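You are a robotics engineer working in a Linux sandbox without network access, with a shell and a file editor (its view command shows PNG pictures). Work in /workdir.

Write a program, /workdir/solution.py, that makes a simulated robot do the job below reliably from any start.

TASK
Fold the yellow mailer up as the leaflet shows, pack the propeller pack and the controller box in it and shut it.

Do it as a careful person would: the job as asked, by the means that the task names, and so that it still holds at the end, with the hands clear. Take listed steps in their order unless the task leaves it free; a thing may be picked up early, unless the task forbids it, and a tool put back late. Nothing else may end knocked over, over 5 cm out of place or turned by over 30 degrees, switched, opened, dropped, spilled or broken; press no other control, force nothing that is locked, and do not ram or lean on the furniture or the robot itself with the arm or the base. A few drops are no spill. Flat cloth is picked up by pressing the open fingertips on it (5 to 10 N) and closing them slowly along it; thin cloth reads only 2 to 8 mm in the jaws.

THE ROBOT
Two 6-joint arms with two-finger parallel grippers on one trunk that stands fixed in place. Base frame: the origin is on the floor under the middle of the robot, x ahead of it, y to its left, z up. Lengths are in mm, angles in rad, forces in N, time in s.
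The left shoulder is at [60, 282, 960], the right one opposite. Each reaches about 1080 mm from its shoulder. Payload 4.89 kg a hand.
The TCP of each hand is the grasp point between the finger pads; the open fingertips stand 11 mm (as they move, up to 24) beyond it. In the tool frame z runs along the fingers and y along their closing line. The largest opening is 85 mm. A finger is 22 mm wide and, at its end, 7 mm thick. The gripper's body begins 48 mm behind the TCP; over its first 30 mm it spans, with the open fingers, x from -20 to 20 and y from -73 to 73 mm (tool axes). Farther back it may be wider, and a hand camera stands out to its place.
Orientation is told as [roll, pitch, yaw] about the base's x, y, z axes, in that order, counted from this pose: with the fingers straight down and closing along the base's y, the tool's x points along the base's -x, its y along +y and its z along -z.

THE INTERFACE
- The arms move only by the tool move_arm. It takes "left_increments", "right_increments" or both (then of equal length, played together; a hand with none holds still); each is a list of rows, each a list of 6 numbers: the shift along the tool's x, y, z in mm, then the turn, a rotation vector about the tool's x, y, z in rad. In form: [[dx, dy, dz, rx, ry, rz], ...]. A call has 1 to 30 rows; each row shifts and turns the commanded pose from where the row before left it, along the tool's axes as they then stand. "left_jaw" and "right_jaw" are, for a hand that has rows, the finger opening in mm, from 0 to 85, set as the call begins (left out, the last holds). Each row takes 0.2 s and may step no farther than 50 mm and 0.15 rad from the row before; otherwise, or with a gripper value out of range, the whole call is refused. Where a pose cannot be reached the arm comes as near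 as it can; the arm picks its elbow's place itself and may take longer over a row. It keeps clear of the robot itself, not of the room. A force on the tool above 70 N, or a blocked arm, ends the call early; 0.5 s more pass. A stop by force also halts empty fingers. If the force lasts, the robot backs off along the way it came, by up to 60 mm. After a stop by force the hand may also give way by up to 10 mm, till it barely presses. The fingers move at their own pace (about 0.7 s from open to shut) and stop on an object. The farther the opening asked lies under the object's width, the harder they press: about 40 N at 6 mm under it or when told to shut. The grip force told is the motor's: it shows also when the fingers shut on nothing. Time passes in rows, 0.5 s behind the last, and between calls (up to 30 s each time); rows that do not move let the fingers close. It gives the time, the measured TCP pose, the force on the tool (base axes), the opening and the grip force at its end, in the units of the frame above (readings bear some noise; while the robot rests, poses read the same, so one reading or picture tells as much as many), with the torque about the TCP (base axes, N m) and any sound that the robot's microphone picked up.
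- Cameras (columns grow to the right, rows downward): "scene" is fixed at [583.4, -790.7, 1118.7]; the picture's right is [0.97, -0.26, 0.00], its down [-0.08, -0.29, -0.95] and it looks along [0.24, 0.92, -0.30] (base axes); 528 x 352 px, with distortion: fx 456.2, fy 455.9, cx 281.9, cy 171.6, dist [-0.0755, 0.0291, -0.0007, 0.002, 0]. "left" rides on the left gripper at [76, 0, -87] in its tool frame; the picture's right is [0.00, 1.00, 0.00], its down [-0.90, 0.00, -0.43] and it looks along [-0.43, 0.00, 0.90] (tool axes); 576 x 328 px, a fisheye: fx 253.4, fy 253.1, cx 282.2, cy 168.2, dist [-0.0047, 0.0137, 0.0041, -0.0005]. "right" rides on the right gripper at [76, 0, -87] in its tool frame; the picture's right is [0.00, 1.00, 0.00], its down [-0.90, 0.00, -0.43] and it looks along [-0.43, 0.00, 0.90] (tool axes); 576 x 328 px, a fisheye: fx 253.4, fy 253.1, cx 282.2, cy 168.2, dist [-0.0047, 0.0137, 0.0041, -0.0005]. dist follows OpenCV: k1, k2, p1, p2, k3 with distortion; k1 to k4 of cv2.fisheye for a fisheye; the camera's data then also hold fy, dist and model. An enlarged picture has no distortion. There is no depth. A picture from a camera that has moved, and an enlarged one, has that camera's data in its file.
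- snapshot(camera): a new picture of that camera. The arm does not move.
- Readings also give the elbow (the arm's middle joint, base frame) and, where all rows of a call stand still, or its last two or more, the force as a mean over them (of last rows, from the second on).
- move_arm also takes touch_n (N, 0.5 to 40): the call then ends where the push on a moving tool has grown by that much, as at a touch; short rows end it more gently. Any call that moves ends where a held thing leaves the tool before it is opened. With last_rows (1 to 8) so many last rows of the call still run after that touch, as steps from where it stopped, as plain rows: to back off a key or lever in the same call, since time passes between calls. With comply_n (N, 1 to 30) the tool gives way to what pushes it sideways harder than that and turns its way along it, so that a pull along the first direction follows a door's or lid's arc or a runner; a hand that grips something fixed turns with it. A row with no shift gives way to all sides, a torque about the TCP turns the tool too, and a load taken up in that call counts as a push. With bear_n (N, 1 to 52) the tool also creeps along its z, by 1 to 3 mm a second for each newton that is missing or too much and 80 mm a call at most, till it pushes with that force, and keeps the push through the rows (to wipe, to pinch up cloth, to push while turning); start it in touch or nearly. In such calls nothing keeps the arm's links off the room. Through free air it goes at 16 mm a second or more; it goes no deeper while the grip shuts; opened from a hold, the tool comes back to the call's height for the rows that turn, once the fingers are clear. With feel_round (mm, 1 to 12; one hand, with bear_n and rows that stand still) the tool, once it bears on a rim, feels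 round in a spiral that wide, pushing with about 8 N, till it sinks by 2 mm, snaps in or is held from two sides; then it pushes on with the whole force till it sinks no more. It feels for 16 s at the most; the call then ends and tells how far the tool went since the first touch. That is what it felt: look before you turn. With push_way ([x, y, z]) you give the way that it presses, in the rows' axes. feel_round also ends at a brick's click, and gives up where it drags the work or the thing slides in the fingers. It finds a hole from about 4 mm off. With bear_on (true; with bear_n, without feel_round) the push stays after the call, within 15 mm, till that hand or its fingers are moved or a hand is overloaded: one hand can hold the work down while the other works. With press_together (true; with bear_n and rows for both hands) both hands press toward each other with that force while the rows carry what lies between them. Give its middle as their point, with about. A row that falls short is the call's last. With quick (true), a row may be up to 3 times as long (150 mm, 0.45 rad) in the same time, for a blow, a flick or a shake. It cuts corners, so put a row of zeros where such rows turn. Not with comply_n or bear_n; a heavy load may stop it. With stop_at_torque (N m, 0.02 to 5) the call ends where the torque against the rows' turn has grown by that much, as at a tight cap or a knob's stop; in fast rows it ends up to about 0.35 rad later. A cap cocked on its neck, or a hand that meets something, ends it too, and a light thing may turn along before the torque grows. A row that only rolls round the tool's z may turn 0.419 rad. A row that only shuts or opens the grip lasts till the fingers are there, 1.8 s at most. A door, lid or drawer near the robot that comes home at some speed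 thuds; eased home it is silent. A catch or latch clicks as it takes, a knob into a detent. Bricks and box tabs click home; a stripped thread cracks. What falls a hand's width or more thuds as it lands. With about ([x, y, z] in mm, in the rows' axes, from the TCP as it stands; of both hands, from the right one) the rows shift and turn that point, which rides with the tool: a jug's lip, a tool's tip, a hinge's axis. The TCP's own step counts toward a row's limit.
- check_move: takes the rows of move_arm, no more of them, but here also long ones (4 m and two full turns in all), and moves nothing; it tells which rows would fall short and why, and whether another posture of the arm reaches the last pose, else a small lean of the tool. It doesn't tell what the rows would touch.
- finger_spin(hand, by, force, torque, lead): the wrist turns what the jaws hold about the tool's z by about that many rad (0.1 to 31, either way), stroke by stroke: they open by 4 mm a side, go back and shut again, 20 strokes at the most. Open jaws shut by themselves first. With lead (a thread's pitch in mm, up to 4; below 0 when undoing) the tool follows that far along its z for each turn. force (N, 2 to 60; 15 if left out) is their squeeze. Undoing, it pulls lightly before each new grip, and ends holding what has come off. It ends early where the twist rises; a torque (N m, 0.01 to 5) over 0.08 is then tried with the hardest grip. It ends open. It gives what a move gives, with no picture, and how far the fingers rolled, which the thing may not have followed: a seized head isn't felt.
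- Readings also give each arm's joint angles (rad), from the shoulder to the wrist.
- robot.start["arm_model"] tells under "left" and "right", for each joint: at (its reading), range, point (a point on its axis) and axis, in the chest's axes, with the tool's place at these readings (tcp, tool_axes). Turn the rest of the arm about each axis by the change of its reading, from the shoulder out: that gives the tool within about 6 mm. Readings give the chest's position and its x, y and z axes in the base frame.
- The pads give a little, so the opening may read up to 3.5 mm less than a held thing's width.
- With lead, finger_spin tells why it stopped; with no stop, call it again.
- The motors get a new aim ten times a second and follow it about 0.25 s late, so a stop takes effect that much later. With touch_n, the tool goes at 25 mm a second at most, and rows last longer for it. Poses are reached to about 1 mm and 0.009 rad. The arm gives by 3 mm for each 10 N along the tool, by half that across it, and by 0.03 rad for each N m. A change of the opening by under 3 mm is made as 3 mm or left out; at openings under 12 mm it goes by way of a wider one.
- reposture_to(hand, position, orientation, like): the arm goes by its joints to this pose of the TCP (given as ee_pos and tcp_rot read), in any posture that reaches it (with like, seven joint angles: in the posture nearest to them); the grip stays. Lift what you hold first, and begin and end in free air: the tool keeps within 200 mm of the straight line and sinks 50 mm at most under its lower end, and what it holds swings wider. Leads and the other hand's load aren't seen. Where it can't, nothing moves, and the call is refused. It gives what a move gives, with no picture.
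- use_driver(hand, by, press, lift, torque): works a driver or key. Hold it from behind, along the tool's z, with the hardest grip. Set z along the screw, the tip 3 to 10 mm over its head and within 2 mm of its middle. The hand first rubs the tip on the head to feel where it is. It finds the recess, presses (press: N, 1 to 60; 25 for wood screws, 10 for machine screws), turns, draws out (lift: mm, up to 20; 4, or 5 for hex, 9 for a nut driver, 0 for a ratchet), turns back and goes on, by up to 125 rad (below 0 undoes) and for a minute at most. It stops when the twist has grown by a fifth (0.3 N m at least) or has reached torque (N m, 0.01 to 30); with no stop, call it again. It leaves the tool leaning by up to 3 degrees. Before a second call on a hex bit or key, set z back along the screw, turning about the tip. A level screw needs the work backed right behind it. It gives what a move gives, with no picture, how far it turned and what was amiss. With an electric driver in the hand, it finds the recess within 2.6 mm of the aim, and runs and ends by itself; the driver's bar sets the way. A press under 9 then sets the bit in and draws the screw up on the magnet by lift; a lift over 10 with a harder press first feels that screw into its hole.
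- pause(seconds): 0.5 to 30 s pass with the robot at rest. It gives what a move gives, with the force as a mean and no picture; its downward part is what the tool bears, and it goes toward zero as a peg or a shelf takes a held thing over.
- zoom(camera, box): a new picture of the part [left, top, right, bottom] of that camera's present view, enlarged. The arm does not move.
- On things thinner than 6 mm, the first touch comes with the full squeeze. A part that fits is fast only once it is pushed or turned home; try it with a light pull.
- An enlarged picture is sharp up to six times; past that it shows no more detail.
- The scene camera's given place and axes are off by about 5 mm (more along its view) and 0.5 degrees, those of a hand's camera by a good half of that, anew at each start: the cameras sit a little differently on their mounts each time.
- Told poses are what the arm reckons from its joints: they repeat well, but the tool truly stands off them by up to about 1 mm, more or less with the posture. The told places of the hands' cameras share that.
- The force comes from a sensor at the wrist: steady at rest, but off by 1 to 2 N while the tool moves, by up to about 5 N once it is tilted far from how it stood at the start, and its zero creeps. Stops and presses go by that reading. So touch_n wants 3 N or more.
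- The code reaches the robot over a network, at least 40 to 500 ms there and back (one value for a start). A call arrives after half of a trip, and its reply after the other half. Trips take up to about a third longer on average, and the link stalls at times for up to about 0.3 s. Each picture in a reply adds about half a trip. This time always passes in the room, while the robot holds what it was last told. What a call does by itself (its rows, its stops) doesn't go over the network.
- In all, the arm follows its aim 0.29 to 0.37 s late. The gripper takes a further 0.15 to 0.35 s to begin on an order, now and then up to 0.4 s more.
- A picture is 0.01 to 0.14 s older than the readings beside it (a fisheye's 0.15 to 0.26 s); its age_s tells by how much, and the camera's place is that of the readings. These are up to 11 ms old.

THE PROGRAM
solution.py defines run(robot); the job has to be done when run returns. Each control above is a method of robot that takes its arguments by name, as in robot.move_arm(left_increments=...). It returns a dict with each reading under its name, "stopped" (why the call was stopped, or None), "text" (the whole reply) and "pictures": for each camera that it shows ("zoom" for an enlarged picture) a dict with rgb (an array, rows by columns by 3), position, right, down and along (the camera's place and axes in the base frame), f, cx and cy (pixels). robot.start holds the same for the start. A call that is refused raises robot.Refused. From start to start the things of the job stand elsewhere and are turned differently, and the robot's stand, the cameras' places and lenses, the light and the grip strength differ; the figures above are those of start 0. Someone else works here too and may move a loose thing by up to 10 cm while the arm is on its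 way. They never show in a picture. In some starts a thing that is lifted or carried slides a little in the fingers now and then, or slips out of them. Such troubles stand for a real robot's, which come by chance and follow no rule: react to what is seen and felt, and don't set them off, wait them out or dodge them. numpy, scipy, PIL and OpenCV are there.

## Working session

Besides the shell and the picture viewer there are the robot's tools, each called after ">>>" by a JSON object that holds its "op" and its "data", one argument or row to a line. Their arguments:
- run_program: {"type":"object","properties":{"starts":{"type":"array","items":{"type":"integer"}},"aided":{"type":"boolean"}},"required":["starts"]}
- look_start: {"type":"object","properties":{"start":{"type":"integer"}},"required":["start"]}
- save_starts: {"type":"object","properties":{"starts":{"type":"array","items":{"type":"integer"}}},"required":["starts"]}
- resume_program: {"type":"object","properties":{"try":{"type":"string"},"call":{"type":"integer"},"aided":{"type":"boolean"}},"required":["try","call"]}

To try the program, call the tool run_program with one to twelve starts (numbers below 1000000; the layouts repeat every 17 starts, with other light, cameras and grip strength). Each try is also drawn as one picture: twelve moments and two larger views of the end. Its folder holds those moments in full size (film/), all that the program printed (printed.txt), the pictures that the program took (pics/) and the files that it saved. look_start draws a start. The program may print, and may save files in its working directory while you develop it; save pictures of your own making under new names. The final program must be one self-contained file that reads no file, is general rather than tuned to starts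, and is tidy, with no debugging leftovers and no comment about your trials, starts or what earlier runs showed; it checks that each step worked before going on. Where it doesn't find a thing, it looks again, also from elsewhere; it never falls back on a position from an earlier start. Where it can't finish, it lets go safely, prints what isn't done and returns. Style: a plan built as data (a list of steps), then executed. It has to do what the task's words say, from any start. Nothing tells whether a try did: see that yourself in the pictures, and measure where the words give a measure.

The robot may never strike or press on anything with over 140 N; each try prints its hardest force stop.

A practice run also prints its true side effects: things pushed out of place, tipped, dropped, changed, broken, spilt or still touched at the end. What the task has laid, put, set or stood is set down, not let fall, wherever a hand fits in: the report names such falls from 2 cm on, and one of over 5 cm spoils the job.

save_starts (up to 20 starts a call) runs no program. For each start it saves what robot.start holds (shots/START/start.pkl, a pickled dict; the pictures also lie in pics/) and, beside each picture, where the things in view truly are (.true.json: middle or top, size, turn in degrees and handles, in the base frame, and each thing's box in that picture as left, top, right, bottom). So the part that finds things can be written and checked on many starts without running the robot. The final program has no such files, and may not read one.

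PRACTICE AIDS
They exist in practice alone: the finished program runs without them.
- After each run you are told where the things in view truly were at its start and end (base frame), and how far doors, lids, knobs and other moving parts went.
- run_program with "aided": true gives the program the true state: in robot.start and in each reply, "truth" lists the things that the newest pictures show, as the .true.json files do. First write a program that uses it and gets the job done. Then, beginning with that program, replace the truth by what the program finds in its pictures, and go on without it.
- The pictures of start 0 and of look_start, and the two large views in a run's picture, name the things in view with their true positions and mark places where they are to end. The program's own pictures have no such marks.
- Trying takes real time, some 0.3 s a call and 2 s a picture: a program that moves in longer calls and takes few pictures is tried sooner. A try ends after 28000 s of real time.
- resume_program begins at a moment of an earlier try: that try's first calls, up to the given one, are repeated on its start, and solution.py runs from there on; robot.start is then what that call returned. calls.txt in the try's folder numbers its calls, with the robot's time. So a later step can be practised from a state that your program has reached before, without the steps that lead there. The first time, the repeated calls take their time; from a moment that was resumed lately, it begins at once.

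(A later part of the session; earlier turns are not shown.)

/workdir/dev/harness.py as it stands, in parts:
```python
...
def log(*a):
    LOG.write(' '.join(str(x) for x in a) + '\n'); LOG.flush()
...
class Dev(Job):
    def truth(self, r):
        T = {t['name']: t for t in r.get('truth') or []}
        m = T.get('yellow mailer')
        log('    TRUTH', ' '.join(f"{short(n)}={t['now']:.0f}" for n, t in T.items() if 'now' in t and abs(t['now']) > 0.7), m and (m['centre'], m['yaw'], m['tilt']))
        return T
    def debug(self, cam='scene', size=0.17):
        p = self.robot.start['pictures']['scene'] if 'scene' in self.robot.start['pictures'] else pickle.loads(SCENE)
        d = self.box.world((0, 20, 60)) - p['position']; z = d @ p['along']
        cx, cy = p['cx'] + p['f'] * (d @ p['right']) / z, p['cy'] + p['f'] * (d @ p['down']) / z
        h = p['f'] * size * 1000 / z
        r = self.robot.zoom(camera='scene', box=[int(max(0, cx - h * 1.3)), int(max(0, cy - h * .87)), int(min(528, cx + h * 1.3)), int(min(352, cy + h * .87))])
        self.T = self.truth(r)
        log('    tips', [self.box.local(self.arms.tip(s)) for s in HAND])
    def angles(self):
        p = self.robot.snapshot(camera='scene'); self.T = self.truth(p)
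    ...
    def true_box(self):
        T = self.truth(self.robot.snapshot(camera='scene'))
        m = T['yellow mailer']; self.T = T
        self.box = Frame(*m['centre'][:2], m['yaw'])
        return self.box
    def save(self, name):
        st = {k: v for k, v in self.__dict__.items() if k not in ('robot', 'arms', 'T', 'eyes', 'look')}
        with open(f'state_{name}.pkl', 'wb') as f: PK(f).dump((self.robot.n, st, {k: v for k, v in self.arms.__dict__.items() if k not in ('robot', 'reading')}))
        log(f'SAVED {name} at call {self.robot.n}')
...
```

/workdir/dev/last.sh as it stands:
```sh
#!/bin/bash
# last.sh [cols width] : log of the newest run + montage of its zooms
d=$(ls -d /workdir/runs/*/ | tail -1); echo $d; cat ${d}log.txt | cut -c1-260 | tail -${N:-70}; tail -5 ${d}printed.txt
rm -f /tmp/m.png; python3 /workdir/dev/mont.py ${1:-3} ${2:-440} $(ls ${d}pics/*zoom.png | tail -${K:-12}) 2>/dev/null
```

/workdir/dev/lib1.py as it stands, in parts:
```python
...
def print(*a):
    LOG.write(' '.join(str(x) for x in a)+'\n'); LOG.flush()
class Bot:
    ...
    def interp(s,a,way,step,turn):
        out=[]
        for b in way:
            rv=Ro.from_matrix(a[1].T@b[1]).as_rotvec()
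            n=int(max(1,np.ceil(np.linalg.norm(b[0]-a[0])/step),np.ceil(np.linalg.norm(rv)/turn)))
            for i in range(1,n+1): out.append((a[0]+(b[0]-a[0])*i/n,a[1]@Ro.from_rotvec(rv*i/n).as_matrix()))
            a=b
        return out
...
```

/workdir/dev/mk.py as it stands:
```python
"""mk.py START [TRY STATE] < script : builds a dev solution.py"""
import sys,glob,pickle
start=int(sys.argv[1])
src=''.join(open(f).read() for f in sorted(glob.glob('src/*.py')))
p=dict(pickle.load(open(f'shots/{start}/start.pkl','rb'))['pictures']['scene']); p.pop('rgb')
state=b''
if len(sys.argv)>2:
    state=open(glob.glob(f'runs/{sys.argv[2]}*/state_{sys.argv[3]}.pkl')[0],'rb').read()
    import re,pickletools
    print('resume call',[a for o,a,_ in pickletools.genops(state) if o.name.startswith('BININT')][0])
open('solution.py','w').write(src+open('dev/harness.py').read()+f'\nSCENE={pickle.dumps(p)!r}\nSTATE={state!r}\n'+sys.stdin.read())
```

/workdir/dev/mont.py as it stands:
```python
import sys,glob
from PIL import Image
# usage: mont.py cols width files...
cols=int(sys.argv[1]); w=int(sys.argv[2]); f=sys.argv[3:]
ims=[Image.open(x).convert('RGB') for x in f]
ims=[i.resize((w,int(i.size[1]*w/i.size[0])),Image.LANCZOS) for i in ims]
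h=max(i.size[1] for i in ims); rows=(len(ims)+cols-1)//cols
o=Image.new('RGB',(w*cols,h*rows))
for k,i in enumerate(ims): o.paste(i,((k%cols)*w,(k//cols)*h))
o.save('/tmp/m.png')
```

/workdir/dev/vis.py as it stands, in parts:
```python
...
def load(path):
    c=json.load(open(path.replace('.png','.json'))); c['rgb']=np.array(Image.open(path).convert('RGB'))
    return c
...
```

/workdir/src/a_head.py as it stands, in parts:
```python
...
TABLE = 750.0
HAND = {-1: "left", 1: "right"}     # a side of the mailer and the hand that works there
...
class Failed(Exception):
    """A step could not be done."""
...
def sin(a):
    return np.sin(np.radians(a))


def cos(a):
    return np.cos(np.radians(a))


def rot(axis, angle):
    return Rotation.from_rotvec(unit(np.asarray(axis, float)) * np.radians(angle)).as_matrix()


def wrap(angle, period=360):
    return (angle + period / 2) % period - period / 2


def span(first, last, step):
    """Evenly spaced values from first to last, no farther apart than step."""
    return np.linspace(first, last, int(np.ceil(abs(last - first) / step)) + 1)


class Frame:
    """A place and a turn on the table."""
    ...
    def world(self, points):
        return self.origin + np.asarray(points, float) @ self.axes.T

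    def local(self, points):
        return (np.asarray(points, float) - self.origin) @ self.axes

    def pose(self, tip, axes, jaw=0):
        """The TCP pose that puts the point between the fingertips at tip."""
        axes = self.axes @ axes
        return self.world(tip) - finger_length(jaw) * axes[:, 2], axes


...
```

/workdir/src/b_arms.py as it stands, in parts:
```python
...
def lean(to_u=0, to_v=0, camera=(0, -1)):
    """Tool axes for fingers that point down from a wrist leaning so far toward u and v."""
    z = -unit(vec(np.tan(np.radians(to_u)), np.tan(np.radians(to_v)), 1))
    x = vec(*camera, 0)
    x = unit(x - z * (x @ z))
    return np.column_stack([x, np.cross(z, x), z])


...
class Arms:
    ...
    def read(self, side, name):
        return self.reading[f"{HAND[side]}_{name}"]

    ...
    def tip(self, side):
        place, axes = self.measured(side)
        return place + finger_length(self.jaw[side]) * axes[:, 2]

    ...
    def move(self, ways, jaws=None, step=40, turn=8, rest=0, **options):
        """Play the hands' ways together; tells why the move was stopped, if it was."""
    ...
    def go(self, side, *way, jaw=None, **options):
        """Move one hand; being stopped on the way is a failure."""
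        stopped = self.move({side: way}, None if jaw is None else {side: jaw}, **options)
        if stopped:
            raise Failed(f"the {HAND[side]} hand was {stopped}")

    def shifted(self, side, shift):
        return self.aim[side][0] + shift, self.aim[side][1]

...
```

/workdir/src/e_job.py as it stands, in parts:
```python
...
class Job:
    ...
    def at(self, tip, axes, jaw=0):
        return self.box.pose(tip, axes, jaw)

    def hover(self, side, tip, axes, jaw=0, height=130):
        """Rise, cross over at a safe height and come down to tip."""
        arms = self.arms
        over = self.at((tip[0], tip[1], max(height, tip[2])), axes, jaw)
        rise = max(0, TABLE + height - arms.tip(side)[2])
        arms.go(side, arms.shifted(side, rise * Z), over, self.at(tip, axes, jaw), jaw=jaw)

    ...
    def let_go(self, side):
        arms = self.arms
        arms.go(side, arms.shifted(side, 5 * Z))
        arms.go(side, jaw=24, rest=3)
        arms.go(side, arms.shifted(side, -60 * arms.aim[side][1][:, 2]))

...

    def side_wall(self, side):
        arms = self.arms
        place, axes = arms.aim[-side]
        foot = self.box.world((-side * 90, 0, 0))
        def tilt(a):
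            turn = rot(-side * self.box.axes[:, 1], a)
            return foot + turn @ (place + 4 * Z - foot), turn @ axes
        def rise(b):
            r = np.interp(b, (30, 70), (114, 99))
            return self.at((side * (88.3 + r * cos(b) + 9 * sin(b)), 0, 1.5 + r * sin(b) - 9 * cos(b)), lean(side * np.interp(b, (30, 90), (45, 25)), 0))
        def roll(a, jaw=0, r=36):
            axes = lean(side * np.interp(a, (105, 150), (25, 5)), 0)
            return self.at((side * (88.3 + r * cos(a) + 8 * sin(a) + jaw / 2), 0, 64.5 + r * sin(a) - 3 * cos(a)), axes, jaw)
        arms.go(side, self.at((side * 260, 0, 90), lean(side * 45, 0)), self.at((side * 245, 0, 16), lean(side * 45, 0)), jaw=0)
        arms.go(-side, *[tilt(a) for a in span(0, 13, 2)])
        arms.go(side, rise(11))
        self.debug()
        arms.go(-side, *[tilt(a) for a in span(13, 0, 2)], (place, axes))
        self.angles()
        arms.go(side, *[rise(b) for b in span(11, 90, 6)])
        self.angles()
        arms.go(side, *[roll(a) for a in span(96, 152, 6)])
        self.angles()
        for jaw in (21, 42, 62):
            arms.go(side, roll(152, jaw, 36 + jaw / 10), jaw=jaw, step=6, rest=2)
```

```bash
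cd /workdir && N=50 K=4 dev/last.sh 3 440 | sed 's/FW=90 //; s/LFE=9. //; s/LBE=88 //; s/LOW=1 //; s/LID=-10 //'
```

```text
/workdir/runs/025_start0/
  #88 232.0 R FL [-1.4, -1.4, 10.9] w2.7 FR [0.3, 0.6, 3.0] w62.1
  #89 234.0 R FL [-1.2, -1.2, 11.0] w2.7 FR [-0.1, -0.4, 1.4] w52.0
    TRUTH RWT=99 RIW=20 ROW=90 RFE=92 RBE=90 BW=87 ([669.0, 38.0, 751.0], -92.0, 0)
  #91 236.6 R FL [-1.3, -1.2, 11.0] w2.7 FR [-0.1, 2.8, 0.7] w42.3
    TRUTH RWT=99 RIW=30 ROW=90 RFE=92 RBE=90 BW=87 ([669.0, 38.0, 751.0], -92.0, 0)
  #93 239.6 R FL [-1.4, -1.2, 11.3] w2.7 FR [-0.1, 1.2, 1.7] w42.3
    TRUTH RIW=46 ROW=90 RWT=99 RFE=91 RBE=90 BW=87 ([669.0, 38.0, 751.0], -92.0, 0)
    TRUTH RIW=46 ROW=90 RWT=99 RFE=91 RBE=90 BW=87 ([669.0, 38.0, 751.0], -92.0, 0)
    tips [array([-32.3, -52. ,  32.6]), array([70.8, -0.3, 20.2])]
  #96 242.6 R FL [-1.4, -1.3, 11.4] w2.7 FR [-0.3, 2.6, 0.7] w32.5
    TRUTH RIW=57 ROW=90 RWT=99 RFE=91 RBE=90 BW=87 ([669.0, 38.0, 752.0], -92.0, 0)
  #98 245.8 R FL [-0.1, -1.7, 1.0] w2.7 FR [0.2, 1.2, 0.7] w24.5 stopped in row 4 (right hand): the held thing left the tool; the commanded pose is now the measured one
FAILED the right hand was stopped in row 4 (right hand): the held thing left the tool; the commanded pose is now the measured one
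    TRUTH RIW=78 ROW=89 RWT=87 RFE=89 RBE=89 BW=87 ([669.0, 37.0, 751.0], -92.0, 0)
    tips [array([-31.8, -51.9,  32.6]), array([80.4, -0.6, 17.5])]
```

```bash
cd /workdir && python3 - <<'E'
s=open('src/b_arms.py').read()
s=s.replace('''    def shifted(self''','''    def nudge(self, side, pose, jaw, **options):
        """A short move of fingers that work on yielding card, which may seem to slip from them."""
        goal = {-side: [self.aim[-side]], side: [pose]}
        stopped = self.move({side: [pose]}, {side: jaw}, **options)
        for _ in range(3):
            if stopped and "left the tool" in stopped:
                stopped = self.move(goal, {side: jaw}, **options)
        if stopped:
            raise Failed(f"the {HAND[side]} hand was {stopped}")

    def shifted(self''')
open('src/b_arms.py','w').write(s)
E
cat > /tmp/s.py <<'E'
def script(j):
    arms=j.arms; side=1
    def pinch(w, z, out=92, **k):
        arms.nudge(side, j.at((side * (out - w / 2), 0, z), lean(), w), jaw=w, step=4, rest=2, **k); j.angles()
    arms.go(side, j.at((side * 80, 0, 60), lean(side*3,0), 62), j.at((side * 76, 0, 42), lean(), 62), step=6)
    pinch(42, 38); pinch(42, 20)
    pinch(32, 18); pinch(24, 18); j.save('deep'); pinch(18, 18, 91); pinch(14, 18, 91); pinch(10.5, 18, 90.5); j.debug()
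    pinch(10.5, 12, 90.5)
    arms.go(side, jaw=0, rest=4); j.angles()
    arms.go(side, arms.shifted(side,-4*Z), step=2, rest=2); j.angles()
    arms.go(side, arms.shifted(side,4*Z))
    arms.go(side, jaw=30, rest=4); j.angles()
    arms.go(side, arms.shifted(side, 80 * Z))
    j.debug()
E
python3 dev/mk.py 0 024 rolled < /tmp/s.py
```

```text
resume call 87
```

>>> {"op": "resume_program", "data": {
  "try": "024_start0",
  "call": 87,
  "aided": true
}}

```text
start 0: the program ran to its end; ended at 269 s after 29 calls; force stops 0; side effects: mailer front is still touched; picture: runs/026_start0/film.png
truly, at the start (base frame, mm): yellow mailer middle [730.0, -10.0, 752.0], turned -122.0 degrees; propeller pack middle [948.0, 307.0, 758.0], turned 28.0 degrees; yellow mailer inside top [733.0, -12.0, 753.0], turned -122.0 degrees; controller box middle [778.0, -283.0, 759.0], turned 90.0 degrees; yellow mailer right inner wall middle [629.0, -170.0, 752.0], turned to -0.0 degrees (shut 90.0, open 0.0); yellow mailer right wall top middle [647.0, -141.0, 752.0], turned to -0.0 degrees (shut 90.0, open 0.0); yellow mailer right front ear middle [603.0, -57.0, 752.0], turned to -0.0 degrees (shut 90.0, open 0.0); yellow mailer right outer wall middle [666.0, -111.0, 752.0], turned to 0.0 degrees (shut 90.0, open 0.0); yellow mailer left front ear middle [718.0, 125.0, 752.0], turned to -0.0 degrees (shut 90.0, open 0.0); yellow mailer right back ear middle [741.0, -144.0, 752.0], turned to -0.0 degrees (shut 90.0, open 0.0); yellow mailer front wall middle [660.0, 34.0, 752.0], turned to -0.0 degrees (shut 90.0, open 0.0); yellow mailer left wall top middle [812.0, 121.0, 752.0], turned to -0.0 degrees (shut 90.0, open 0.0); yellow mailer left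 inner wall middle [830.0, 150.0, 752.0], turned to -0.0 degrees (shut 90.0, open 0.0); yellow mailer left outer wall middle [794.0, 92.0, 752.0], turned to 0.0 degrees (shut 90.0, open 0.0); yellow mailer right lid wing middle [815.0, -182.0, 752.0], turned to -0.0 degrees (shut 90.0, open 0.0)
truly, at the end (base frame, mm): yellow mailer middle [670.0, 37.0, 752.0], turned -92.0 degrees; propeller pack middle [948.0, 307.0, 758.0], turned 28.0 degrees; yellow mailer inside top [674.0, 37.0, 753.0], turned -92.0 degrees; controller box middle [778.0, -283.0, 759.0], turned 90.0 degrees; yellow mailer front wall middle [618.0, 39.0, 783.0], turned to 89.8 degrees (shut 90.0, open 0.0); yellow mailer right wall top middle [667.0, -48.0, 815.0], turned to 82.5 degrees (shut 90.0, open 0.0); yellow mailer left front ear middle [644.0, 123.0, 782.0], turned to 91.4 degrees (shut 90.0, open 0.0); yellow mailer right lid wing middle [729.0, -65.0, 864.0], turned to -0.0 degrees (shut 90.0, open 0.0); yellow mailer right inner wall middle [667.0, -44.0, 785.0], turned to 96.7 degrees (shut 90.0, open 0.0); yellow mailer right outer wall middle [666.0, -51.0, 783.0], turned to 89.6 degrees (shut 90.0, open 0.0); yellow mailer right back ear middle [696.0, -49.0, 782.0], turned to 89.4 degrees (shut 90.0, open 0.0); yellow mailer right front ear middle [638.0, -47.0, 782.0], turned to 89.5 degrees (shut 90.0, open 0.0); yellow mailer left back ear middle [702.0, 122.0, 782.0], turned to 87.8 degrees (shut 90.0, open 0.0); yellow mailer lid middle [732.0, 35.0, 864.0], turned to -9.5 degrees (shut 90.0, open 0.0); yellow mailer left outer wall middle [674.0, 157.0, 752.0], turned to 0.8 degrees (shut 90.0, open 0.0); yellow mailer back wall middle [722.0, 35.0, 783.0], turned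 to 88.5 degrees (shut 90.0, open 0.0)
truly, parts that move: yellow mailer right inner wall turns from 90 (shut) to 0 (open) degrees: -0 at the start, -0 to 98.8 on the way, 96.7 at the end; yellow mailer right wall top turns from 90 (shut) to 0 (open) degrees: -0 at the start, -0 to 99.2 on the way, 82.5 at the end; yellow mailer right front ear turns from 90 (shut) to 0 (open) degrees: -0 at the start, -0 to 92.6 on the way, 89.5 at the end; yellow mailer right outer wall turns from 90 (shut) to 0 (open) degrees: 0 at the start, 0 to 90.4 on the way, 89.6 at the end; yellow mailer left front ear turns from 90 (shut) to 0 (open) degrees: -0 at the start, -0 to 91.4 on the way, 91.4 at the end; yellow mailer right back ear turns from 90 (shut) to 0 (open) degrees: -0 at the start, -0 to 90 on the way, 89.4 at the end; yellow mailer front wall turns from 90 (shut) to 0 (open) degrees: -0 at the start, -0 to 90 on the way, 89.8 at the end; yellow mailer left wall top turns from 90 (shut) to 0 (open) degrees: -0 at the start, -0 to 0.4 on the way, 0.4 at the end
```

```bash
cd /workdir && N=50 K=4 dev/last.sh 3 440 | sed 's/FW=90 //; s/LFE=9. //; s/LBE=88 //; s/LOW=1 //; s/LID=-10 //'
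```

```text
/workdir/runs/026_start0/
  #88 232.0 R FL [-1.4, -1.3, 11.2] w2.7 FR [-0.3, 0.5, 3.2] w62.1
  #89 233.8 R FL [-1.1, -1.1, 11.1] w2.7 FR [-0.6, 0.8, 2.2] w42.0
    TRUTH RWT=99 RIW=31 ROW=90 RFE=92 RBE=90 BW=87 ([669.0, 38.0, 751.0], -92.0, 0)
  #91 236.8 R FL [-1.5, -1.0, 11.2] w2.7 FR [0.4, 1.2, 2.9] w42.0
    TRUTH RIW=46 ROW=90 RWT=99 RFE=92 RBE=90 BW=87 ([669.0, 38.0, 751.0], -92.0, 0)
  #93 239.3 R FL [-1.5, -1.3, 11.0] w2.7 FR [-1.0, 2.2, 0.0] w32.5
    TRUTH RIW=57 ROW=90 RWT=99 RFE=91 RBE=90 BW=87 ([669.0, 38.0, 752.0], -92.0, 0)
  #95 241.8 R FL [-2.3, -3.0, 12.7] w2.7 FR [-0.5, 7.5, 0.1] w24.8
    TRUTH RIW=66 ROW=89 RWT=96 RFE=89 RBE=89 BW=87 ([669.0, 37.0, 752.0], -92.0, 0)
SAVED deep at call 96
  #97 244.9 R FL [-0.3, -2.4, 1.3] w2.7 FR [-1.3, 3.7, 2.0] w20.1 stopped in row 3 (right hand): the held thing left the tool; the commanded pose is now the measured one
  #98 246.8 LR FL [-1.1, 1.1, 2.6] w2.7 FR [-0.8, 0.2, 0.7] w18.0 heard: click stopped in row 4 (right hand): the held thing left the tool; the commanded pose is now the measured one
  #99 248.7 LR FL [1.0, -2.1, 7.9] w2.7 FR [0.3, 0.9, 0.2] w18.0
    TRUTH RIW=99 ROW=90 RWT=80 RFE=90 RBE=89 BW=88 ([670.0, 38.0, 752.0], -92.0, 0)
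  #101 250.9 R FL [0.8, -3.4, 8.6] w2.7 FR [0.0, 0.4, 0.2] w13.9
    TRUTH RIW=99 ROW=90 RWT=80 RFE=90 RBE=89 BW=88 ([670.0, 37.0, 752.0], -92.0, 0)
  #103 253.2 R FL [0.2, -1.6, 8.7] w2.7 FR [-0.8, 1.1, 0.2] w11.2
    TRUTH RIW=99 ROW=90 RWT=81 RFE=90 RBE=89 BW=88 ([670.0, 37.0, 752.0], -92.0, 0)
    TRUTH RIW=99 ROW=90 RWT=81 RFE=90 RBE=89 BW=88 ([670.0, 37.0, 752.0], -92.0, 0)
    tips [array([-32. , -51.8,  32.6]), array([85. , -0.6, 18.3])]
  #106 256.2 R FL [0.4, -2.1, 8.5] w2.7 FR [-0.8, 1.1, 0.2] w11.2
    TRUTH RIW=98 ROW=90 RWT=82 RBE=89 RFE=90 BW=88 ([670.0, 37.0, 752.0], -92.0, 0)
  #108 259.2 R FL [0.4, -1.9, 8.5] w2.7 FR [-0.2, 1.1, 0.3] w9.2
    TRUTH RIW=98 ROW=90 RWT=82 RBE=90 RFE=90 BW=88 ([670.0, 37.0, 752.0], -92.0, 0)
  #110 261.6 R FL [1.1, -2.5, 8.0] w2.7 FR [-0.5, 0.0, 6.4] w9.2
    TRUTH RIW=98 ROW=90 RWT=82 RBE=90 RFE=90 BW=88 ([670.0, 37.0, 752.0], -92.0, 0)
  #112 263.4 R FL [-0.5, -1.9, 8.5] w2.7 FR [0.9, 0.7, 0.1] w9.2
  #113 265.8 R FL [0.9, -2.4, 8.2] w2.7 FR [-0.3, 0.8, 0.2] w29.9
    TRUTH RIW=97 ROW=90 RWT=82 RFE=90 RBE=89 BW=88 ([670.0, 37.0, 752.0], -92.0, 0)
  #115 267.8 R FL [0.6, -2.8, 8.6] w2.7 FR [-0.5, 0.9, -0.8] w29.9
    TRUTH RWT=82 RIW=97 ROW=90 RBE=89 RFE=90 BW=88 ([670.0, 37.0, 752.0], -92.0, 0)
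    tips [array([-31.8, -51.8,  32.5]), array([85.6, -0.8, 92.4])]
```

```bash
cd /workdir
python3 - <<'E'
import json,glob
for n in ('propeller pack','controller box'):
    print(n,{tuple(t['size']) for f in glob.glob('shots/*/pics/*scene.true.json') for t in (lambda d: d if isinstance(d,list) else d.get('things',[]))(json.load(open(f))) if t['name']==n})
d=json.load(open(glob.glob('shots/0/pics/*scene.true.json')[0]))
for t in (d if isinstance(d,list) else d['things']):
    if t['name'] in('propeller pack','controller box','yellow mailer lid'): print(t)
E
python3 - <<'E'
s=open('/workdir/src/e_job.py').read()
s=s[:s.index('    def side_wall')]+'''    def side_wall(self, side):
        arms = self.arms
        place, axes = arms.aim[-side]
        foot = self.box.world((-side * 90, 0, 0))
        def tilt(a):
            turn = rot(-side * self.box.axes[:, 1], a)
            return foot + turn @ (place + 4 * Z - foot), turn @ axes
        def rise(b):
            r = np.interp(b, (30, 70), (114, 99))
            return self.at((side * (88.3 + r * cos(b) + 9 * sin(b)), 0, 1.5 + r * sin(b) - 9 * cos(b)), lean(side * np.interp(b, (30, 90), (45, 25)), 0))
        def roll(a, jaw=0, r=36):
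            axes = lean(side * np.interp(a, (105, 150), (25, 5)), 0)
            return self.at((side * (88.3 + r * cos(a) + 8 * sin(a) + jaw / 2), 0, 64.5 + r * sin(a) - 3 * cos(a)), axes, jaw)
        self.hover(side, (side * 245, 0, 16), lean(side * 45, 0), height=90)
        arms.go(-side, *[tilt(a) for a in span(0, 13, 2)])
        arms.go(side, rise(11))
        arms.go(-side, *[tilt(a) for a in span(13, 0, 2)], (place, axes))
        arms.go(side, *[rise(b) for b in span(11, 90, 6)], *[roll(a) for a in span(96, 152, 6)])
        self.angles()
        for jaw in (21, 42, 62):
            arms.go(side, roll(152, jaw, 36 + jaw / 10), jaw=jaw, step=6, rest=2)
        arms.go(side, self.at((side * 80, 0, 60), lean(side * 3, 0), 62), self.at((side * 76, 0, 42), lean(), 62), step=6)
        self.angles()
        for jaw, z in ((42, 38), (42, 20), (32, 18), (24, 18), (18, 18), (13, 18)):
            arms.nudge(side, self.at((side * (91.5 - jaw / 2), 0, z), lean(), jaw), jaw, step=4, rest=2)
        arms.nudge(side, self.at((side * 84.8, 0, 14), lean(), 9), 0, step=2, rest=3)
        self.angles()

    def pack(self, side, name, width, height, level, turn):
        arms = self.arms
        T = self.truth(self.robot.snapshot(camera='scene'))[name]
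        item = Frame(*T['centre'][:2], T['yaw'])
        yaw = wrap(item.yaw - self.box.yaw - turn, 180) + self.box.yaw + turn
        item = Frame(*T['centre'][:2], yaw)
        axes = lean(camera=(side if turn == 0 else -side, 0))
        def grasp(frame, z):
            return frame.pose((0, 0, z), axes, width)
        arms.go(side, arms.shifted(side, max(0, TABLE + 150 - arms.tip(side)[2]) * Z), grasp(item, 150), grasp(item, 40), jaw=80)
        arms.go(side, grasp(item, 5), step=12, rest=1)
        arms.go(side, jaw=width - 3, rest=4)
        goal = Frame(*self.box.world((0, -4, 0))[:2], self.box.yaw + turn)
        arms.go(side, grasp(item, 20), grasp(item, 110), grasp(goal, 110), rest=1)
        self.debug()
        arms.go(side, grasp(goal, level + 15), step=20)
        arms.go(side, grasp(goal, level + 4), step=4, rest=2)
        self.debug()
        arms.go(side, jaw=width + 9, rest=3)
        arms.go(side, grasp(goal, 110))
        self.debug()
'''
open('/workdir/src/e_job.py','w').write(s)
E
cat > /tmp/s.py <<'E'
def script(j):
    arms=j.arms
    j.side_wall(1)
    j.let_go(-1)
    j.side_wall(-1); j.debug()
    for s in HAND:
        arms.go(s, arms.shifted(s, 4*Z)); arms.nudge(s, arms.aim[s], 26, rest=3)
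    arms.move({s:[arms.shifted(s,90*Z), j.at((s*230,-30,150), lean())] for s in HAND})
    j.true_box(); j.debug(); j.save('walls')
E
python3 dev/mk.py 0 024 squared < /tmp/s.py
```

```text
propeller pack {(132.0, 46.0, 17.0)}
controller box {(70.0, 52.0, 18.0)}
{'name': 'propeller pack', 'centre': [948.0, 307.0, 758.0], 'size': [132.0, 46.0, 17.0], 'yaw': 28.0, 'tilt': 0, 'foot_top_z': [750.0, 767.0], 'box': [282, 163, 329, 182]}
{'name': 'controller box', 'centre': [778.0, -283.0, 759.0], 'size': [70.0, 52.0, 18.0], 'yaw': 90.0, 'tilt': 0, 'foot_top_z': [750.0, 768.0], 'box': [298, 283, 352, 327]}
resume call 73
```

>>> {"op": "resume_program", "data": {
  "try": "024_start0",
  "call": 73,
  "aided": true
}}

```text
start 0: the program ran to its end; ended at 314 s after 54 calls; force stops 0; side effects: none; picture: runs/027_start0/film.png
truly, at the start (base frame, mm): yellow mailer middle [730.0, -10.0, 752.0], turned -122.0 degrees; propeller pack middle [948.0, 307.0, 758.0], turned 28.0 degrees; yellow mailer inside top [733.0, -12.0, 753.0], turned -122.0 degrees; controller box middle [778.0, -283.0, 759.0], turned 90.0 degrees; yellow mailer right inner wall middle [629.0, -170.0, 752.0], turned to -0.0 degrees (shut 90.0, open 0.0); yellow mailer right wall top middle [647.0, -141.0, 752.0], turned to -0.0 degrees (shut 90.0, open 0.0); yellow mailer right front ear middle [603.0, -57.0, 752.0], turned to -0.0 degrees (shut 90.0, open 0.0); yellow mailer right outer wall middle [666.0, -111.0, 752.0], turned to 0.0 degrees (shut 90.0, open 0.0); yellow mailer left front ear middle [718.0, 125.0, 752.0], turned to -0.0 degrees (shut 90.0, open 0.0); yellow mailer right back ear middle [741.0, -144.0, 752.0], turned to -0.0 degrees (shut 90.0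, open 0.0); yellow mailer front wall middle [660.0, 34.0, 752.0], turned to -0.0 degrees (shut 90.0, open 0.0); yellow mailer left wall top middle [812.0, 121.0, 752.0], turned to -0.0 degrees (shut 90.0, open 0.0); yellow mailer left inner wall middle [830.0, 150.0, 752.0], turned to -0.0 degrees (shut 90.0, open 0.0); yellow mailer left outer wall middle [794.0, 92.0, 752.0], turned to 0.0 degrees (shut 90.0, open 0.0); yellow mailer right lid wing middle [815.0, -182.0, 752.0], turned to -0.0 degrees (shut 90.0, open 0.0)
truly, at the end (base frame, mm): yellow mailer middle [670.0, 37.0, 751.0], turned -92.0 degrees; propeller pack middle [948.0, 307.0, 758.0], turned 28.0 degrees; yellow mailer inside top [674.0, 37.0, 753.0], turned -92.0 degrees; controller box middle [778.0, -283.0, 759.0], turned 90.0 degrees; yellow mailer right lid wing middle [730.0, -65.0, 863.0], turned to -0.0 degrees (shut 90.0, open 0.0); yellow mailer left lid wing middle [737.0, 135.0, 863.0], turned to 0.3 degrees (shut 90.0, open 0.0); yellow mailer left wall top middle [673.0, 122.0, 815.0], turned to 81.6 degrees (shut 90.0, open 0.0); yellow mailer right wall top middle [667.0, -48.0, 815.0], turned to 76.0 degrees (shut 90.0, open 0.0); yellow mailer left outer wall middle [673.0, 126.0, 783.0], turned to 89.6 degrees (shut 90.0, open 0.0); yellow mailer right outer wall middle [666.0, -51.0, 783.0], turned to 89.7 degrees (shut 90.0, open 0.0); yellow mailer left front ear middle [644.0, 123.0, 782.0], turned to 89.4 degrees (shut 90.0, open 0.0); yellow mailer right front ear middle [638.0, -47.0, 782.0], turned to 89.5 degrees (shut 90.0, open 0.0); yellow mailer left inner wall middle [673.0, 119.0, 785.0], turned to 97.7 degrees (shut 90.0, open 0.0); yellow mailer right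 back ear middle [697.0, -49.0, 782.0], turned to 89.5 degrees (shut 90.0, open 0.0); yellow mailer left back ear middle [703.0, 121.0, 782.0], turned to 89.4 degrees (shut 90.0, open 0.0); yellow mailer tuck flap middle [749.0, 34.0, 940.0], turned to 1.1 degrees (shut 90.0, open 0.0)
truly, parts that move: yellow mailer right inner wall turns from 90 (shut) to 0 (open) degrees: -0 at the start, -0 to 109.8 on the way, 103.1 at the end; yellow mailer right wall top turns from 90 (shut) to 0 (open) degrees: -0 at the start, -0 to 99.3 on the way, 76 at the end; yellow mailer right front ear turns from 90 (shut) to 0 (open) degrees: -0 at the start, -0 to 92.7 on the way, 89.5 at the end; yellow mailer right outer wall turns from 90 (shut) to 0 (open) degrees: 0 at the start, 0 to 90.4 on the way, 89.7 at the end; yellow mailer left front ear turns from 90 (shut) to 0 (open) degrees: -0 at the start, -0 to 91.5 on the way, 89.4 at the end; yellow mailer right back ear turns from 90 (shut) to 0 (open) degrees: -0 at the start, -0 to 90.2 on the way, 89.5 at the end; yellow mailer front wall turns from 90 (shut) to 0 (open) degrees: -0 at the start, -0 to 90 on the way, 89.5 at the end; yellow mailer left wall top turns from 90 (shut) to 0 (open) degrees: -0 at the start, -0 to 99.3 on the way, 81.6 at the end
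```

```bash
cd /workdir && N=60 K=4 dev/last.sh 2 520 | sed 's/FW=90 //; s/LID=-10 //; s/; the commanded pose is now the measured one//'
```

```text
/workdir/runs/027_start0/
  #74 206.4 R FL [-1.4, -3.4, 8.4] w2.7 FR [0.9, 0.4, 0.5] w0.0
  #75 209.2 L FL [0.2, -3.3, 1.5] w2.7 FR [0.7, 0.1, 0.7] w0.0
  #76 210.6 R FL [-0.3, -2.9, 1.4] w2.7 FR [0.6, -1.0, -0.1] w0.0
  #77 213.5 L FL [-3.9, -4.2, 10.8] w2.7 FR [0.7, -1.5, -0.4] w0.0
  #78 219.8 R FL [-1.1, -3.1, 10.8] w3.2 FR [0.6, -1.9, 2.3] w0.0
    TRUTH RIW=13 RWT=47 LFE=91 ROW=90 RFE=93 RBE=90 LBE=88 LOW=1 BW=87 TF=1 ([670.0, 38.0, 752.0], -92.0, 0)
  #80 222.2 R FL [-1.0, -2.6, 10.9] w3.2 FR [0.2, 1.4, 1.4] w20.7
  #81 224.1 R FL [-1.4, -2.6, 10.5] w3.2 FR [0.8, -0.6, 1.2] w42.0
  #82 225.9 R FL [-1.2, -2.9, 10.3] w3.2 FR [-0.4, 0.1, 1.5] w62.1
  #83 228.8 R FL [-1.2, -2.9, 10.6] w3.2 FR [0.1, 0.6, 3.5] w62.1
    TRUTH RWT=99 RIW=21 ROW=90 RFE=92 RBE=90 LFE=91 LBE=88 BW=87 LOW=1 ([670.0, 38.0, 751.0], -92.0, 0)
  #85 231.2 R FL [-1.2, -2.8, 10.7] w2.7 FR [-0.5, 0.6, 1.7] w42.0
  #86 233.7 R FL [-1.2, -2.7, 10.4] w2.7 FR [0.5, 1.5, 2.4] w42.0
  #87 236.2 R FL [-1.0, -2.6, 10.5] w2.7 FR [0.3, 1.5, 1.6] w32.8
  #88 238.1 R FL [0.1, -4.8, 11.9] w2.7 FR [-1.2, 7.0, -0.1] w24.8
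  #89 239.8 R FL [-0.4, 0.6, 0.4] w2.7 FR [-0.4, -2.3, 0.9] w17.2 stopped in row 3 (right hand): the held thing left the tool
  #90 241.6 LR FL [0.2, -2.3, 10.0] w2.7 FR [0.0, 0.7, 0.1] w17.7
  #91 243.3 R FL [0.3, -3.6, 9.4] w2.7 FR [0.7, 3.4, 1.1] w13.6
  #92 245.5 R FL [0.9, -2.3, 9.2] w2.7 FR [-3.5, -2.1, 8.9] w9.2
    TRUTH RIW=110 ROW=90 RWT=70 RFE=90 RBE=90 LFE=91 LBE=88 BW=87 LOW=1 ([670.0, 37.0, 751.0], -92.0, 0)
  #94 247.4 L FL [2.0, -2.8, 0.1] w2.7 FR [-2.7, -1.0, 9.2] w9.2
  #95 249.6 L FL [-1.0, -2.4, -0.3] w24.0 FR [-2.6, -0.6, 9.0] w9.2
  #96 251.1 L FL [0.0, -1.9, -0.6] w24.0 FR [-2.2, -0.3, 8.8] w9.2
  #97 255.3 L FL [0.4, -2.4, 0.3] w0.0 FR [-2.1, 0.3, 8.9] w9.2
  #98 257.9 R FL [0.1, -2.4, 0.4] w0.0 FR [0.9, 0.4, -0.3] w9.2
  #99 259.4 L FL [-0.5, -0.3, 0.5] w0.0 FR [0.3, -1.7, -0.1] w9.2
  #100 262.2 R FL [-0.5, -1.7, -0.1] w0.0 FR [-3.6, -1.1, 11.0] w9.2
  #101 268.5 L FL [0.6, 1.0, 1.0] w0.0 FR [-1.6, -0.4, 10.6] w9.2
    TRUTH RIW=108 ROW=90 RWT=72 LIW=12 RFE=90 RBE=90 LWT=50 LOW=90 LFE=91 LBE=90 ([670.0, 39.0, 751.0], -92.0, 0)
  #103 271.0 L FL [0.4, -2.0, 1.4] w20.7 FR [-1.2, -0.3, 10.6] w9.2
  #104 272.8 L FL [0.8, -1.4, 1.2] w42.0 FR [-1.6, -0.5, 10.7] w9.2
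  #105 274.9 L FL [-0.6, -1.4, 0.0] w62.1 FR [-1.6, -0.3, 10.8] w9.2
  #106 277.7 L FL [1.2, -0.7, 1.7] w62.1 FR [-1.3, 0.0, 10.4] w9.2
    TRUTH RIW=108 ROW=90 LWT=99 LIW=20 RWT=72 LOW=90 RFE=90 RBE=90 LFE=91 LBE=90 BW=87 ([670.0, 39.0, 751.0], -92.0, 0)
  #108 280.1 L FL [-1.3, -0.6, 0.4] w42.3 FR [-1.2, -0.3, 10.5] w9.2
  #109 282.6 L FL [0.5, -1.6, 1.6] w42.3 FR [-1.3, -0.2, 10.6] w9.2
  #110 284.6 L FL [-0.1, -0.8, -0.4] w31.3 FR [0.0, 0.3, 1.9] w9.2 stopped in row 4 (left hand): the held thing left the tool
  #111 286.3 LR FL [-2.2, 0.2, 1.0] w30.8 FR [-1.1, 1.2, 8.6] w9.2
  #112 288.9 L FL [0.0, -1.5, 0.3] w24.0 FR [0.0, 0.3, 0.8] w9.2 stopped in row 4 (left hand): the held thing left the tool
  #113 290.6 LR FL [0.2, -1.7, 0.3] w24.0 FR [-1.2, 2.1, 8.6] w9.2
  #114 293.3 L FL [-0.3, -0.2, -1.4] w18.0 FR [-0.1, 0.0, 1.0] w9.2 stopped in row 3 (left hand): the held thing left the tool
  #115 295.0 LR FL [-0.2, -0.4, -1.4] w18.0 FR [-0.9, 1.2, 9.0] w9.2
  #116 297.8 L FL [0.5, -0.9, -0.9] w13.6 FR [-0.2, 0.4, 1.2] w9.2 stopped in row 3 (left hand): the held thing left the tool
  #117 299.5 LR FL [0.7, -0.8, -0.8] w13.6 FR [-0.1, -0.9, 8.2] w9.2
  #118 301.8 L FL [-2.5, 3.6, 6.1] w9.2 FR [0.6, -1.0, 8.2] w9.2 heard: click
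    TRUTH RIW=107 LIW=99 LOW=90 ROW=90 RWT=73 LWT=82 LFE=90 RFE=90 RBE=90 LBE=90 ([671.0, 38.0, 751.0], -92.0, 0)
    TRUTH RIW=107 LIW=99 LOW=90 ROW=90 RWT=73 LWT=82 LFE=90 RFE=90 RBE=90 LBE=90 ([671.0, 38.0, 751.0], -92.0, 0)
    tips [array([-85.4,   0.3,  17.4]), array([84.6,  0.9, 17.8])]
  #121 304.2 L FL [0.0, 2.1, -2.1] w9.2 FR [0.1, -1.9, 8.5] w9.2
  #122 306.7 L FL [0.2, -0.3, -1.0] w26.0 FR [0.0, -1.2, 8.6] w9.2
  #123 307.9 R FL [0.2, -0.5, -0.6] w26.0 FR [-0.6, -0.4, 1.4] w9.2
  #124 310.3 R FL [0.2, -0.4, -0.7] w26.0 FR [-0.4, -0.3, 0.8] w26.4
  #125 312.7 LR FL [0.1, -0.4, -1.4] w26.0 FR [-0.3, 0.9, 0.2] w26.4
    TRUTH LWT=82 RWT=76 LOW=90 ROW=90 LFE=89 RFE=90 RIW=103 LIW=98 LBE=89 RBE=90 TF=1 ([670.0, 37.0, 751.0], -92.0, 0)
    TRUTH LWT=82 RWT=76 LOW=90 ROW=90 LFE=89 RFE=90 RIW=103 LIW=98 LBE=89 RBE=90 TF=1 ([670.0, 37.0, 751.0], -92.0, 0)
    tips [array([-230. ,  -30.1,  150.1]), array([229.6, -30. , 149.8])]
SAVED walls at call 127
```

View /tmp/m.png

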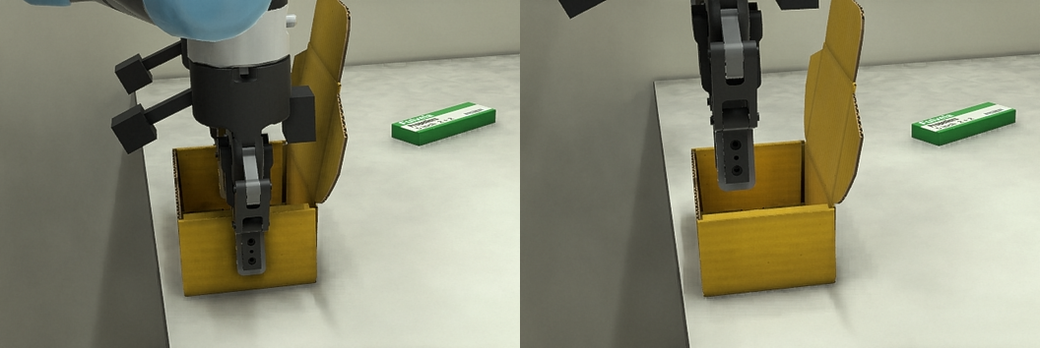

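```bash
cd /workdir
cat > /tmp/s.py <<'E'
def script(j):
    arms=j.arms
    for s in (1,-1):
        j.hover(s,(s*84,0,76),lean(camera=(0,-1)),height=100)
        for z in (64,61,58,55):
            arms.go(s,j.at((s*84,0,z),lean()),step=3,rest=2); j.angles(); log('   z',j.box.local(arms.tip(s)))
        arms.go(s,j.at((s*84,0,100),lean()),j.at((s*230,-30,150),lean())); j.angles()
    j.true_box(); j.save('seated')
    j.pack(1,'controller box',52,18,3,90)
    arms.go(1,j.at((230,-30,150),lean()))
    j.pack(-1,'propeller pack',46,17,21,0)
    arms.go(-1,j.at((-230,-30,150),lean()))
    j.true_box(); j.save('packed')
E
python3 dev/mk.py 0 027 walls < /tmp/s.py
```

```text
resume call 127
```

>>> {"op": "resume_program", "data": {
  "try": "027_start0",
  "call": 127,
  "aided": true
}}

```text
start 0: the program ran to its end; ended at 363 s after 31 calls; force stops 1, the hardest at 81 N; side effects: post board is still touched; picture: runs/028_start0/film.png
truly, at the start (base frame, mm): yellow mailer middle [730.0, -10.0, 752.0], turned -122.0 degrees; propeller pack middle [948.0, 307.0, 758.0], turned 28.0 degrees; yellow mailer inside top [733.0, -12.0, 753.0], turned -122.0 degrees; controller box middle [778.0, -283.0, 759.0], turned 90.0 degrees; yellow mailer right inner wall middle [629.0, -170.0, 752.0], turned to -0.0 degrees (shut 90.0, open 0.0); yellow mailer right wall top middle [647.0, -141.0, 752.0], turned to -0.0 degrees (shut 90.0, open 0.0); yellow mailer right front ear middle [603.0, -57.0, 752.0], turned to -0.0 degrees (shut 90.0, open 0.0); yellow mailer right outer wall middle [666.0, -111.0, 752.0], turned to 0.0 degrees (shut 90.0, open 0.0); yellow mailer left front ear middle [718.0, 125.0, 752.0], turned to -0.0 degrees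 (shut 90.0, open 0.0); yellow mailer right back ear middle [741.0, -144.0, 752.0], turned to -0.0 degrees (shut 90.0, open 0.0); yellow mailer front wall middle [660.0, 34.0, 752.0], turned to -0.0 degrees (shut 90.0, open 0.0); yellow mailer left wall top middle [812.0, 121.0, 752.0], turned to -0.0 degrees (shut 90.0, open 0.0); yellow mailer left inner wall middle [830.0, 150.0, 752.0], turned to -0.0 degrees (shut 90.0, open 0.0); yellow mailer left outer wall middle [794.0, 92.0, 752.0], turned to 0.0 degrees (shut 90.0, open 0.0); yellow mailer right lid wing middle [815.0, -182.0, 752.0], turned to -0.0 degrees (shut 90.0, open 0.0)
truly, at the end (base frame, mm): yellow mailer middle [576.0, 317.0, 802.0], turned -138.0 degrees; propeller pack middle [948.0, 307.0, 758.0], turned 28.0 degrees; yellow mailer inside top [577.0, 316.0, 799.0], turned -138.0 degrees; controller box middle [680.0, 35.0, 848.0], turned 177.0 degrees; yellow mailer front wall middle [594.0, 297.0, 856.0], turned to 89.6 degrees (shut 90.0, open 0.0); yellow mailer left front ear middle [658.0, 353.0, 835.0], turned to 89.4 degrees (shut 90.0, open 0.0); yellow mailer left wall top middle [681.0, 328.0, 808.0], turned to 94.5 degrees (shut 90.0, open 0.0); yellow mailer left inner wall middle [658.0, 348.0, 806.0], turned to 84.8 degrees (shut 90.0, open 0.0); yellow mailer left outer wall middle [663.0, 353.0, 806.0], turned to 89.6 degrees (shut 90.0, open 0.0); yellow mailer right front ear middle [531.0, 239.0, 833.0], turned to 89.5 degrees (shut 90.0, open 0.0); yellow mailer right wall top middle [555.0, 214.0, 806.0], turned to 94.7 degrees (shut 90.0, open 0.0); yellow mailer right inner wall middle [537.0, 239.0, 804.0], turned to 84.7 degrees (shut 90.0, open 0.0); yellow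 mailer left back ear middle [661.0, 351.0, 777.0], turned to 89.5 degrees (shut 90.0, open 0.0); yellow mailer right outer wall middle [532.0, 235.0, 804.0], turned to 89.6 degrees (shut 90.0, open 0.0); yellow mailer lid middle [654.0, 231.0, 755.0], turned to -6.9 degrees (shut 90.0, open 0.0); yellow mailer back wall middle [600.0, 291.0, 754.0], turned to 90.8 degrees (shut 90.0, open 0.0)
truly, parts that move: yellow mailer right inner wall turns from 90 (shut) to 0 (open) degrees: -0 at the start, -0 to 109.8 on the way, 84.7 at the end; yellow mailer right wall top turns from 90 (shut) to 0 (open) degrees: -0 at the start, -0 to 99.3 on the way, 94.7 at the end; yellow mailer right front ear turns from 90 (shut) to 0 (open) degrees: -0 at the start, -0 to 92.7 on the way, 89.5 at the end; yellow mailer right outer wall turns from 90 (shut) to 0 (open) degrees: 0 at the start, 0 to 90.4 on the way, 89.6 at the end; yellow mailer left front ear turns from 90 (shut) to 0 (open) degrees: -0 at the start, -0 to 91.5 on the way, 89.4 at the end; yellow mailer right back ear turns from 90 (shut) to 0 (open) degrees: -0 at the start, -0 to 90.2 on the way, 89.5 at the end; yellow mailer front wall turns from 90 (shut) to 0 (open) degrees: -0 at the start, -0 to 90 on the way, 89.6 at the end; yellow mailer left wall top turns from 90 (shut) to 0 (open) degrees: -0 at the start, -0 to 99.3 on the way, 94.5 at the end
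```

```bash
cd /workdir && sed -i "s/tail -\${N:-70}/sed -E 's\/ [LR][FB]E=(89|90)\/\/g; s\/ [LR]OW=90\/\/g; s\/ FW=(89|90)\/\/; s\/; the commanded pose is now the measured one\/\/' | tail -\${N:-70}/" dev/last.sh && N=60 K=6 dev/last.sh 3 440
```

```text
/workdir/runs/028_start0/
  #128 316.6 R FL [0.2, -0.2, -1.0] w26.0 FR [-0.7, 0.6, 0.4] w0.0
  #129 318.9 R FL [0.3, -0.2, -0.8] w26.0 FR [-1.9, -0.3, 5.9] w0.0 heard: click
    TRUTH RWT=81 RIW=98 LID=-10 BW=89 TF=1 LWT=82 LIW=98 ([670.0, 37.0, 751.0], -92.0, 0)
   z [83.8  0.4 66.7]
  #131 321.1 R FL [-0.1, -0.2, -0.9] w26.0 FR [-2.0, 1.4, 11.3] w0.0
    TRUTH RWT=87 RIW=92 LID=-10 BW=89 TF=1 LWT=82 LIW=98 ([670.0, 37.0, 752.0], -92.0, 0)
   z [83.7  0.5 65.8]
  #133 323.5 R FL [0.0, 0.2, -1.0] w26.0 FR [-3.2, 1.0, 16.0] w0.0
    TRUTH RWT=92 RIW=87 LID=-10 BW=89 TF=1 LWT=82 LIW=98 ([670.0, 37.0, 752.0], -92.0, 0)
   z [83.6  0.7 65.4]
  #135 325.7 R FL [-0.1, 0.0, -0.9] w26.0 FR [-4.5, 0.3, 21.4] w0.0
    TRUTH RWT=95 RIW=85 LID=-10 BW=89 TF=1 LWT=82 LIW=98 ([670.0, 37.0, 751.0], -92.0, 0)
   z [83.4  0.6 65.2]
  #137 328.6 R FL [-0.5, -0.3, -0.9] w26.0 FR [-0.5, 0.2, 0.3] w0.0
    TRUTH LWT=82 RWT=95 LIW=98 RIW=85 TF=1 ([670.0, 37.0, 752.0], -92.0, 0)
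  #139 331.8 L FL [-0.4, -0.3, -0.6] w0.0 FR [0.3, 1.0, -0.1] w0.0
  #140 334.0 L FL [-2.2, -0.4, 5.0] w0.0 FR [0.2, 0.7, -0.2] w0.0
    TRUTH LWT=83 LIW=96 LID=-10 BW=89 TF=1 RWT=95 RIW=85 ([670.0, 37.0, 752.0], -92.0, 0)
   z [-83.6   0.3  66.4]
  #142 336.3 L FL [-3.7, -1.8, 9.7] w0.0 FR [0.1, 1.0, 0.1] w0.0
    TRUTH LWT=88 LIW=91 LID=-10 BW=89 TF=1 RWT=95 RIW=85 ([670.0, 37.0, 752.0], -92.0, 0)
   z [-83.2   0.1  65.9]
  #144 338.8 L FL [-4.8, -0.6, 15.5] w0.0 FR [0.6, 0.7, 0.1] w0.0
    TRUTH LWT=94 LIW=85 LID=-10 BW=89 TF=1 RWT=95 RIW=85 ([670.0, 37.0, 752.0], -92.0, 0)
   z [-82.9   0.3  65.5]
  #146 341.0 L FL [-6.6, -0.6, 20.7] w0.0 FR [0.5, 0.8, 0.0] w0.0
    TRUTH LWT=95 LIW=85 LID=-10 BW=89 TF=1 RWT=95 RIW=85 ([670.0, 37.0, 752.0], -92.0, 0)
   z [-83.    0.3  65.4]
  #148 343.9 L FL [0.0, -0.4, -0.4] w0.0 FR [-0.7, 1.2, 0.0] w0.0
    TRUTH RWT=95 LWT=95 RIW=85 LIW=85 TF=1 ([670.0, 37.0, 752.0], -92.0, 0)
    TRUTH RWT=95 LWT=95 RIW=85 LIW=85 TF=1 ([670.0, 37.0, 752.0], -92.0, 0)
SAVED seated at call 150
    TRUTH RWT=95 LWT=95 RIW=85 LIW=85 TF=1 ([670.0, 37.0, 752.0], -92.0, 0)
  #152 350.4 R FL [-0.4, -0.6, -0.5] w0.0 FR [0.2, 0.2, -0.1] w79.6
  #153 352.3 R FL [-0.7, -0.9, -0.6] w0.0 FR [0.4, 0.7, 1.0] w79.6
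  #154 354.9 R FL [-0.4, -0.8, -0.7] w0.0 FR [0.4, 0.3, 0.9] w51.2
  #155 360.1 R FL [0.0, -0.9, -0.3] w0.0 FR [0.3, 0.0, -0.7] w51.2
    TRUTH RLW=2 TF=1 LID=-8 LWT=94 RWT=95 LIW=85 RIW=85 ([615.0, 203.0, 751.0], -100.0, 0)
    tips [array([-229.8,  -29.9,  150.1]), array([  1.4,  -3.5, 109.1])]
  #157 362.5 R FL [0.0, -1.1, -0.1] w0.0 FR [0.1, 0.5, 0.3] w51.2 stops so far: 1, the hardest at 81 N stopped in row 5 (right hand): the force on the tool passed its limit at 81 N (the readings are from after the stop); the commanded pose is now the me
FAILED the right hand was stopped in row 5 (right hand): the force on the tool passed its limit at 81 N (the readings are from after the stop)
    TRUTH LWT=94 LIW=85 RWT=95 RIW=85 LID=-7 BW=91 ([576.0, 317.0, 803.0], -138.0, 86)
    tips [array([-229.7,  -30.1,  151. ]), array([ 0.9,  9.6, 90.6])]
```

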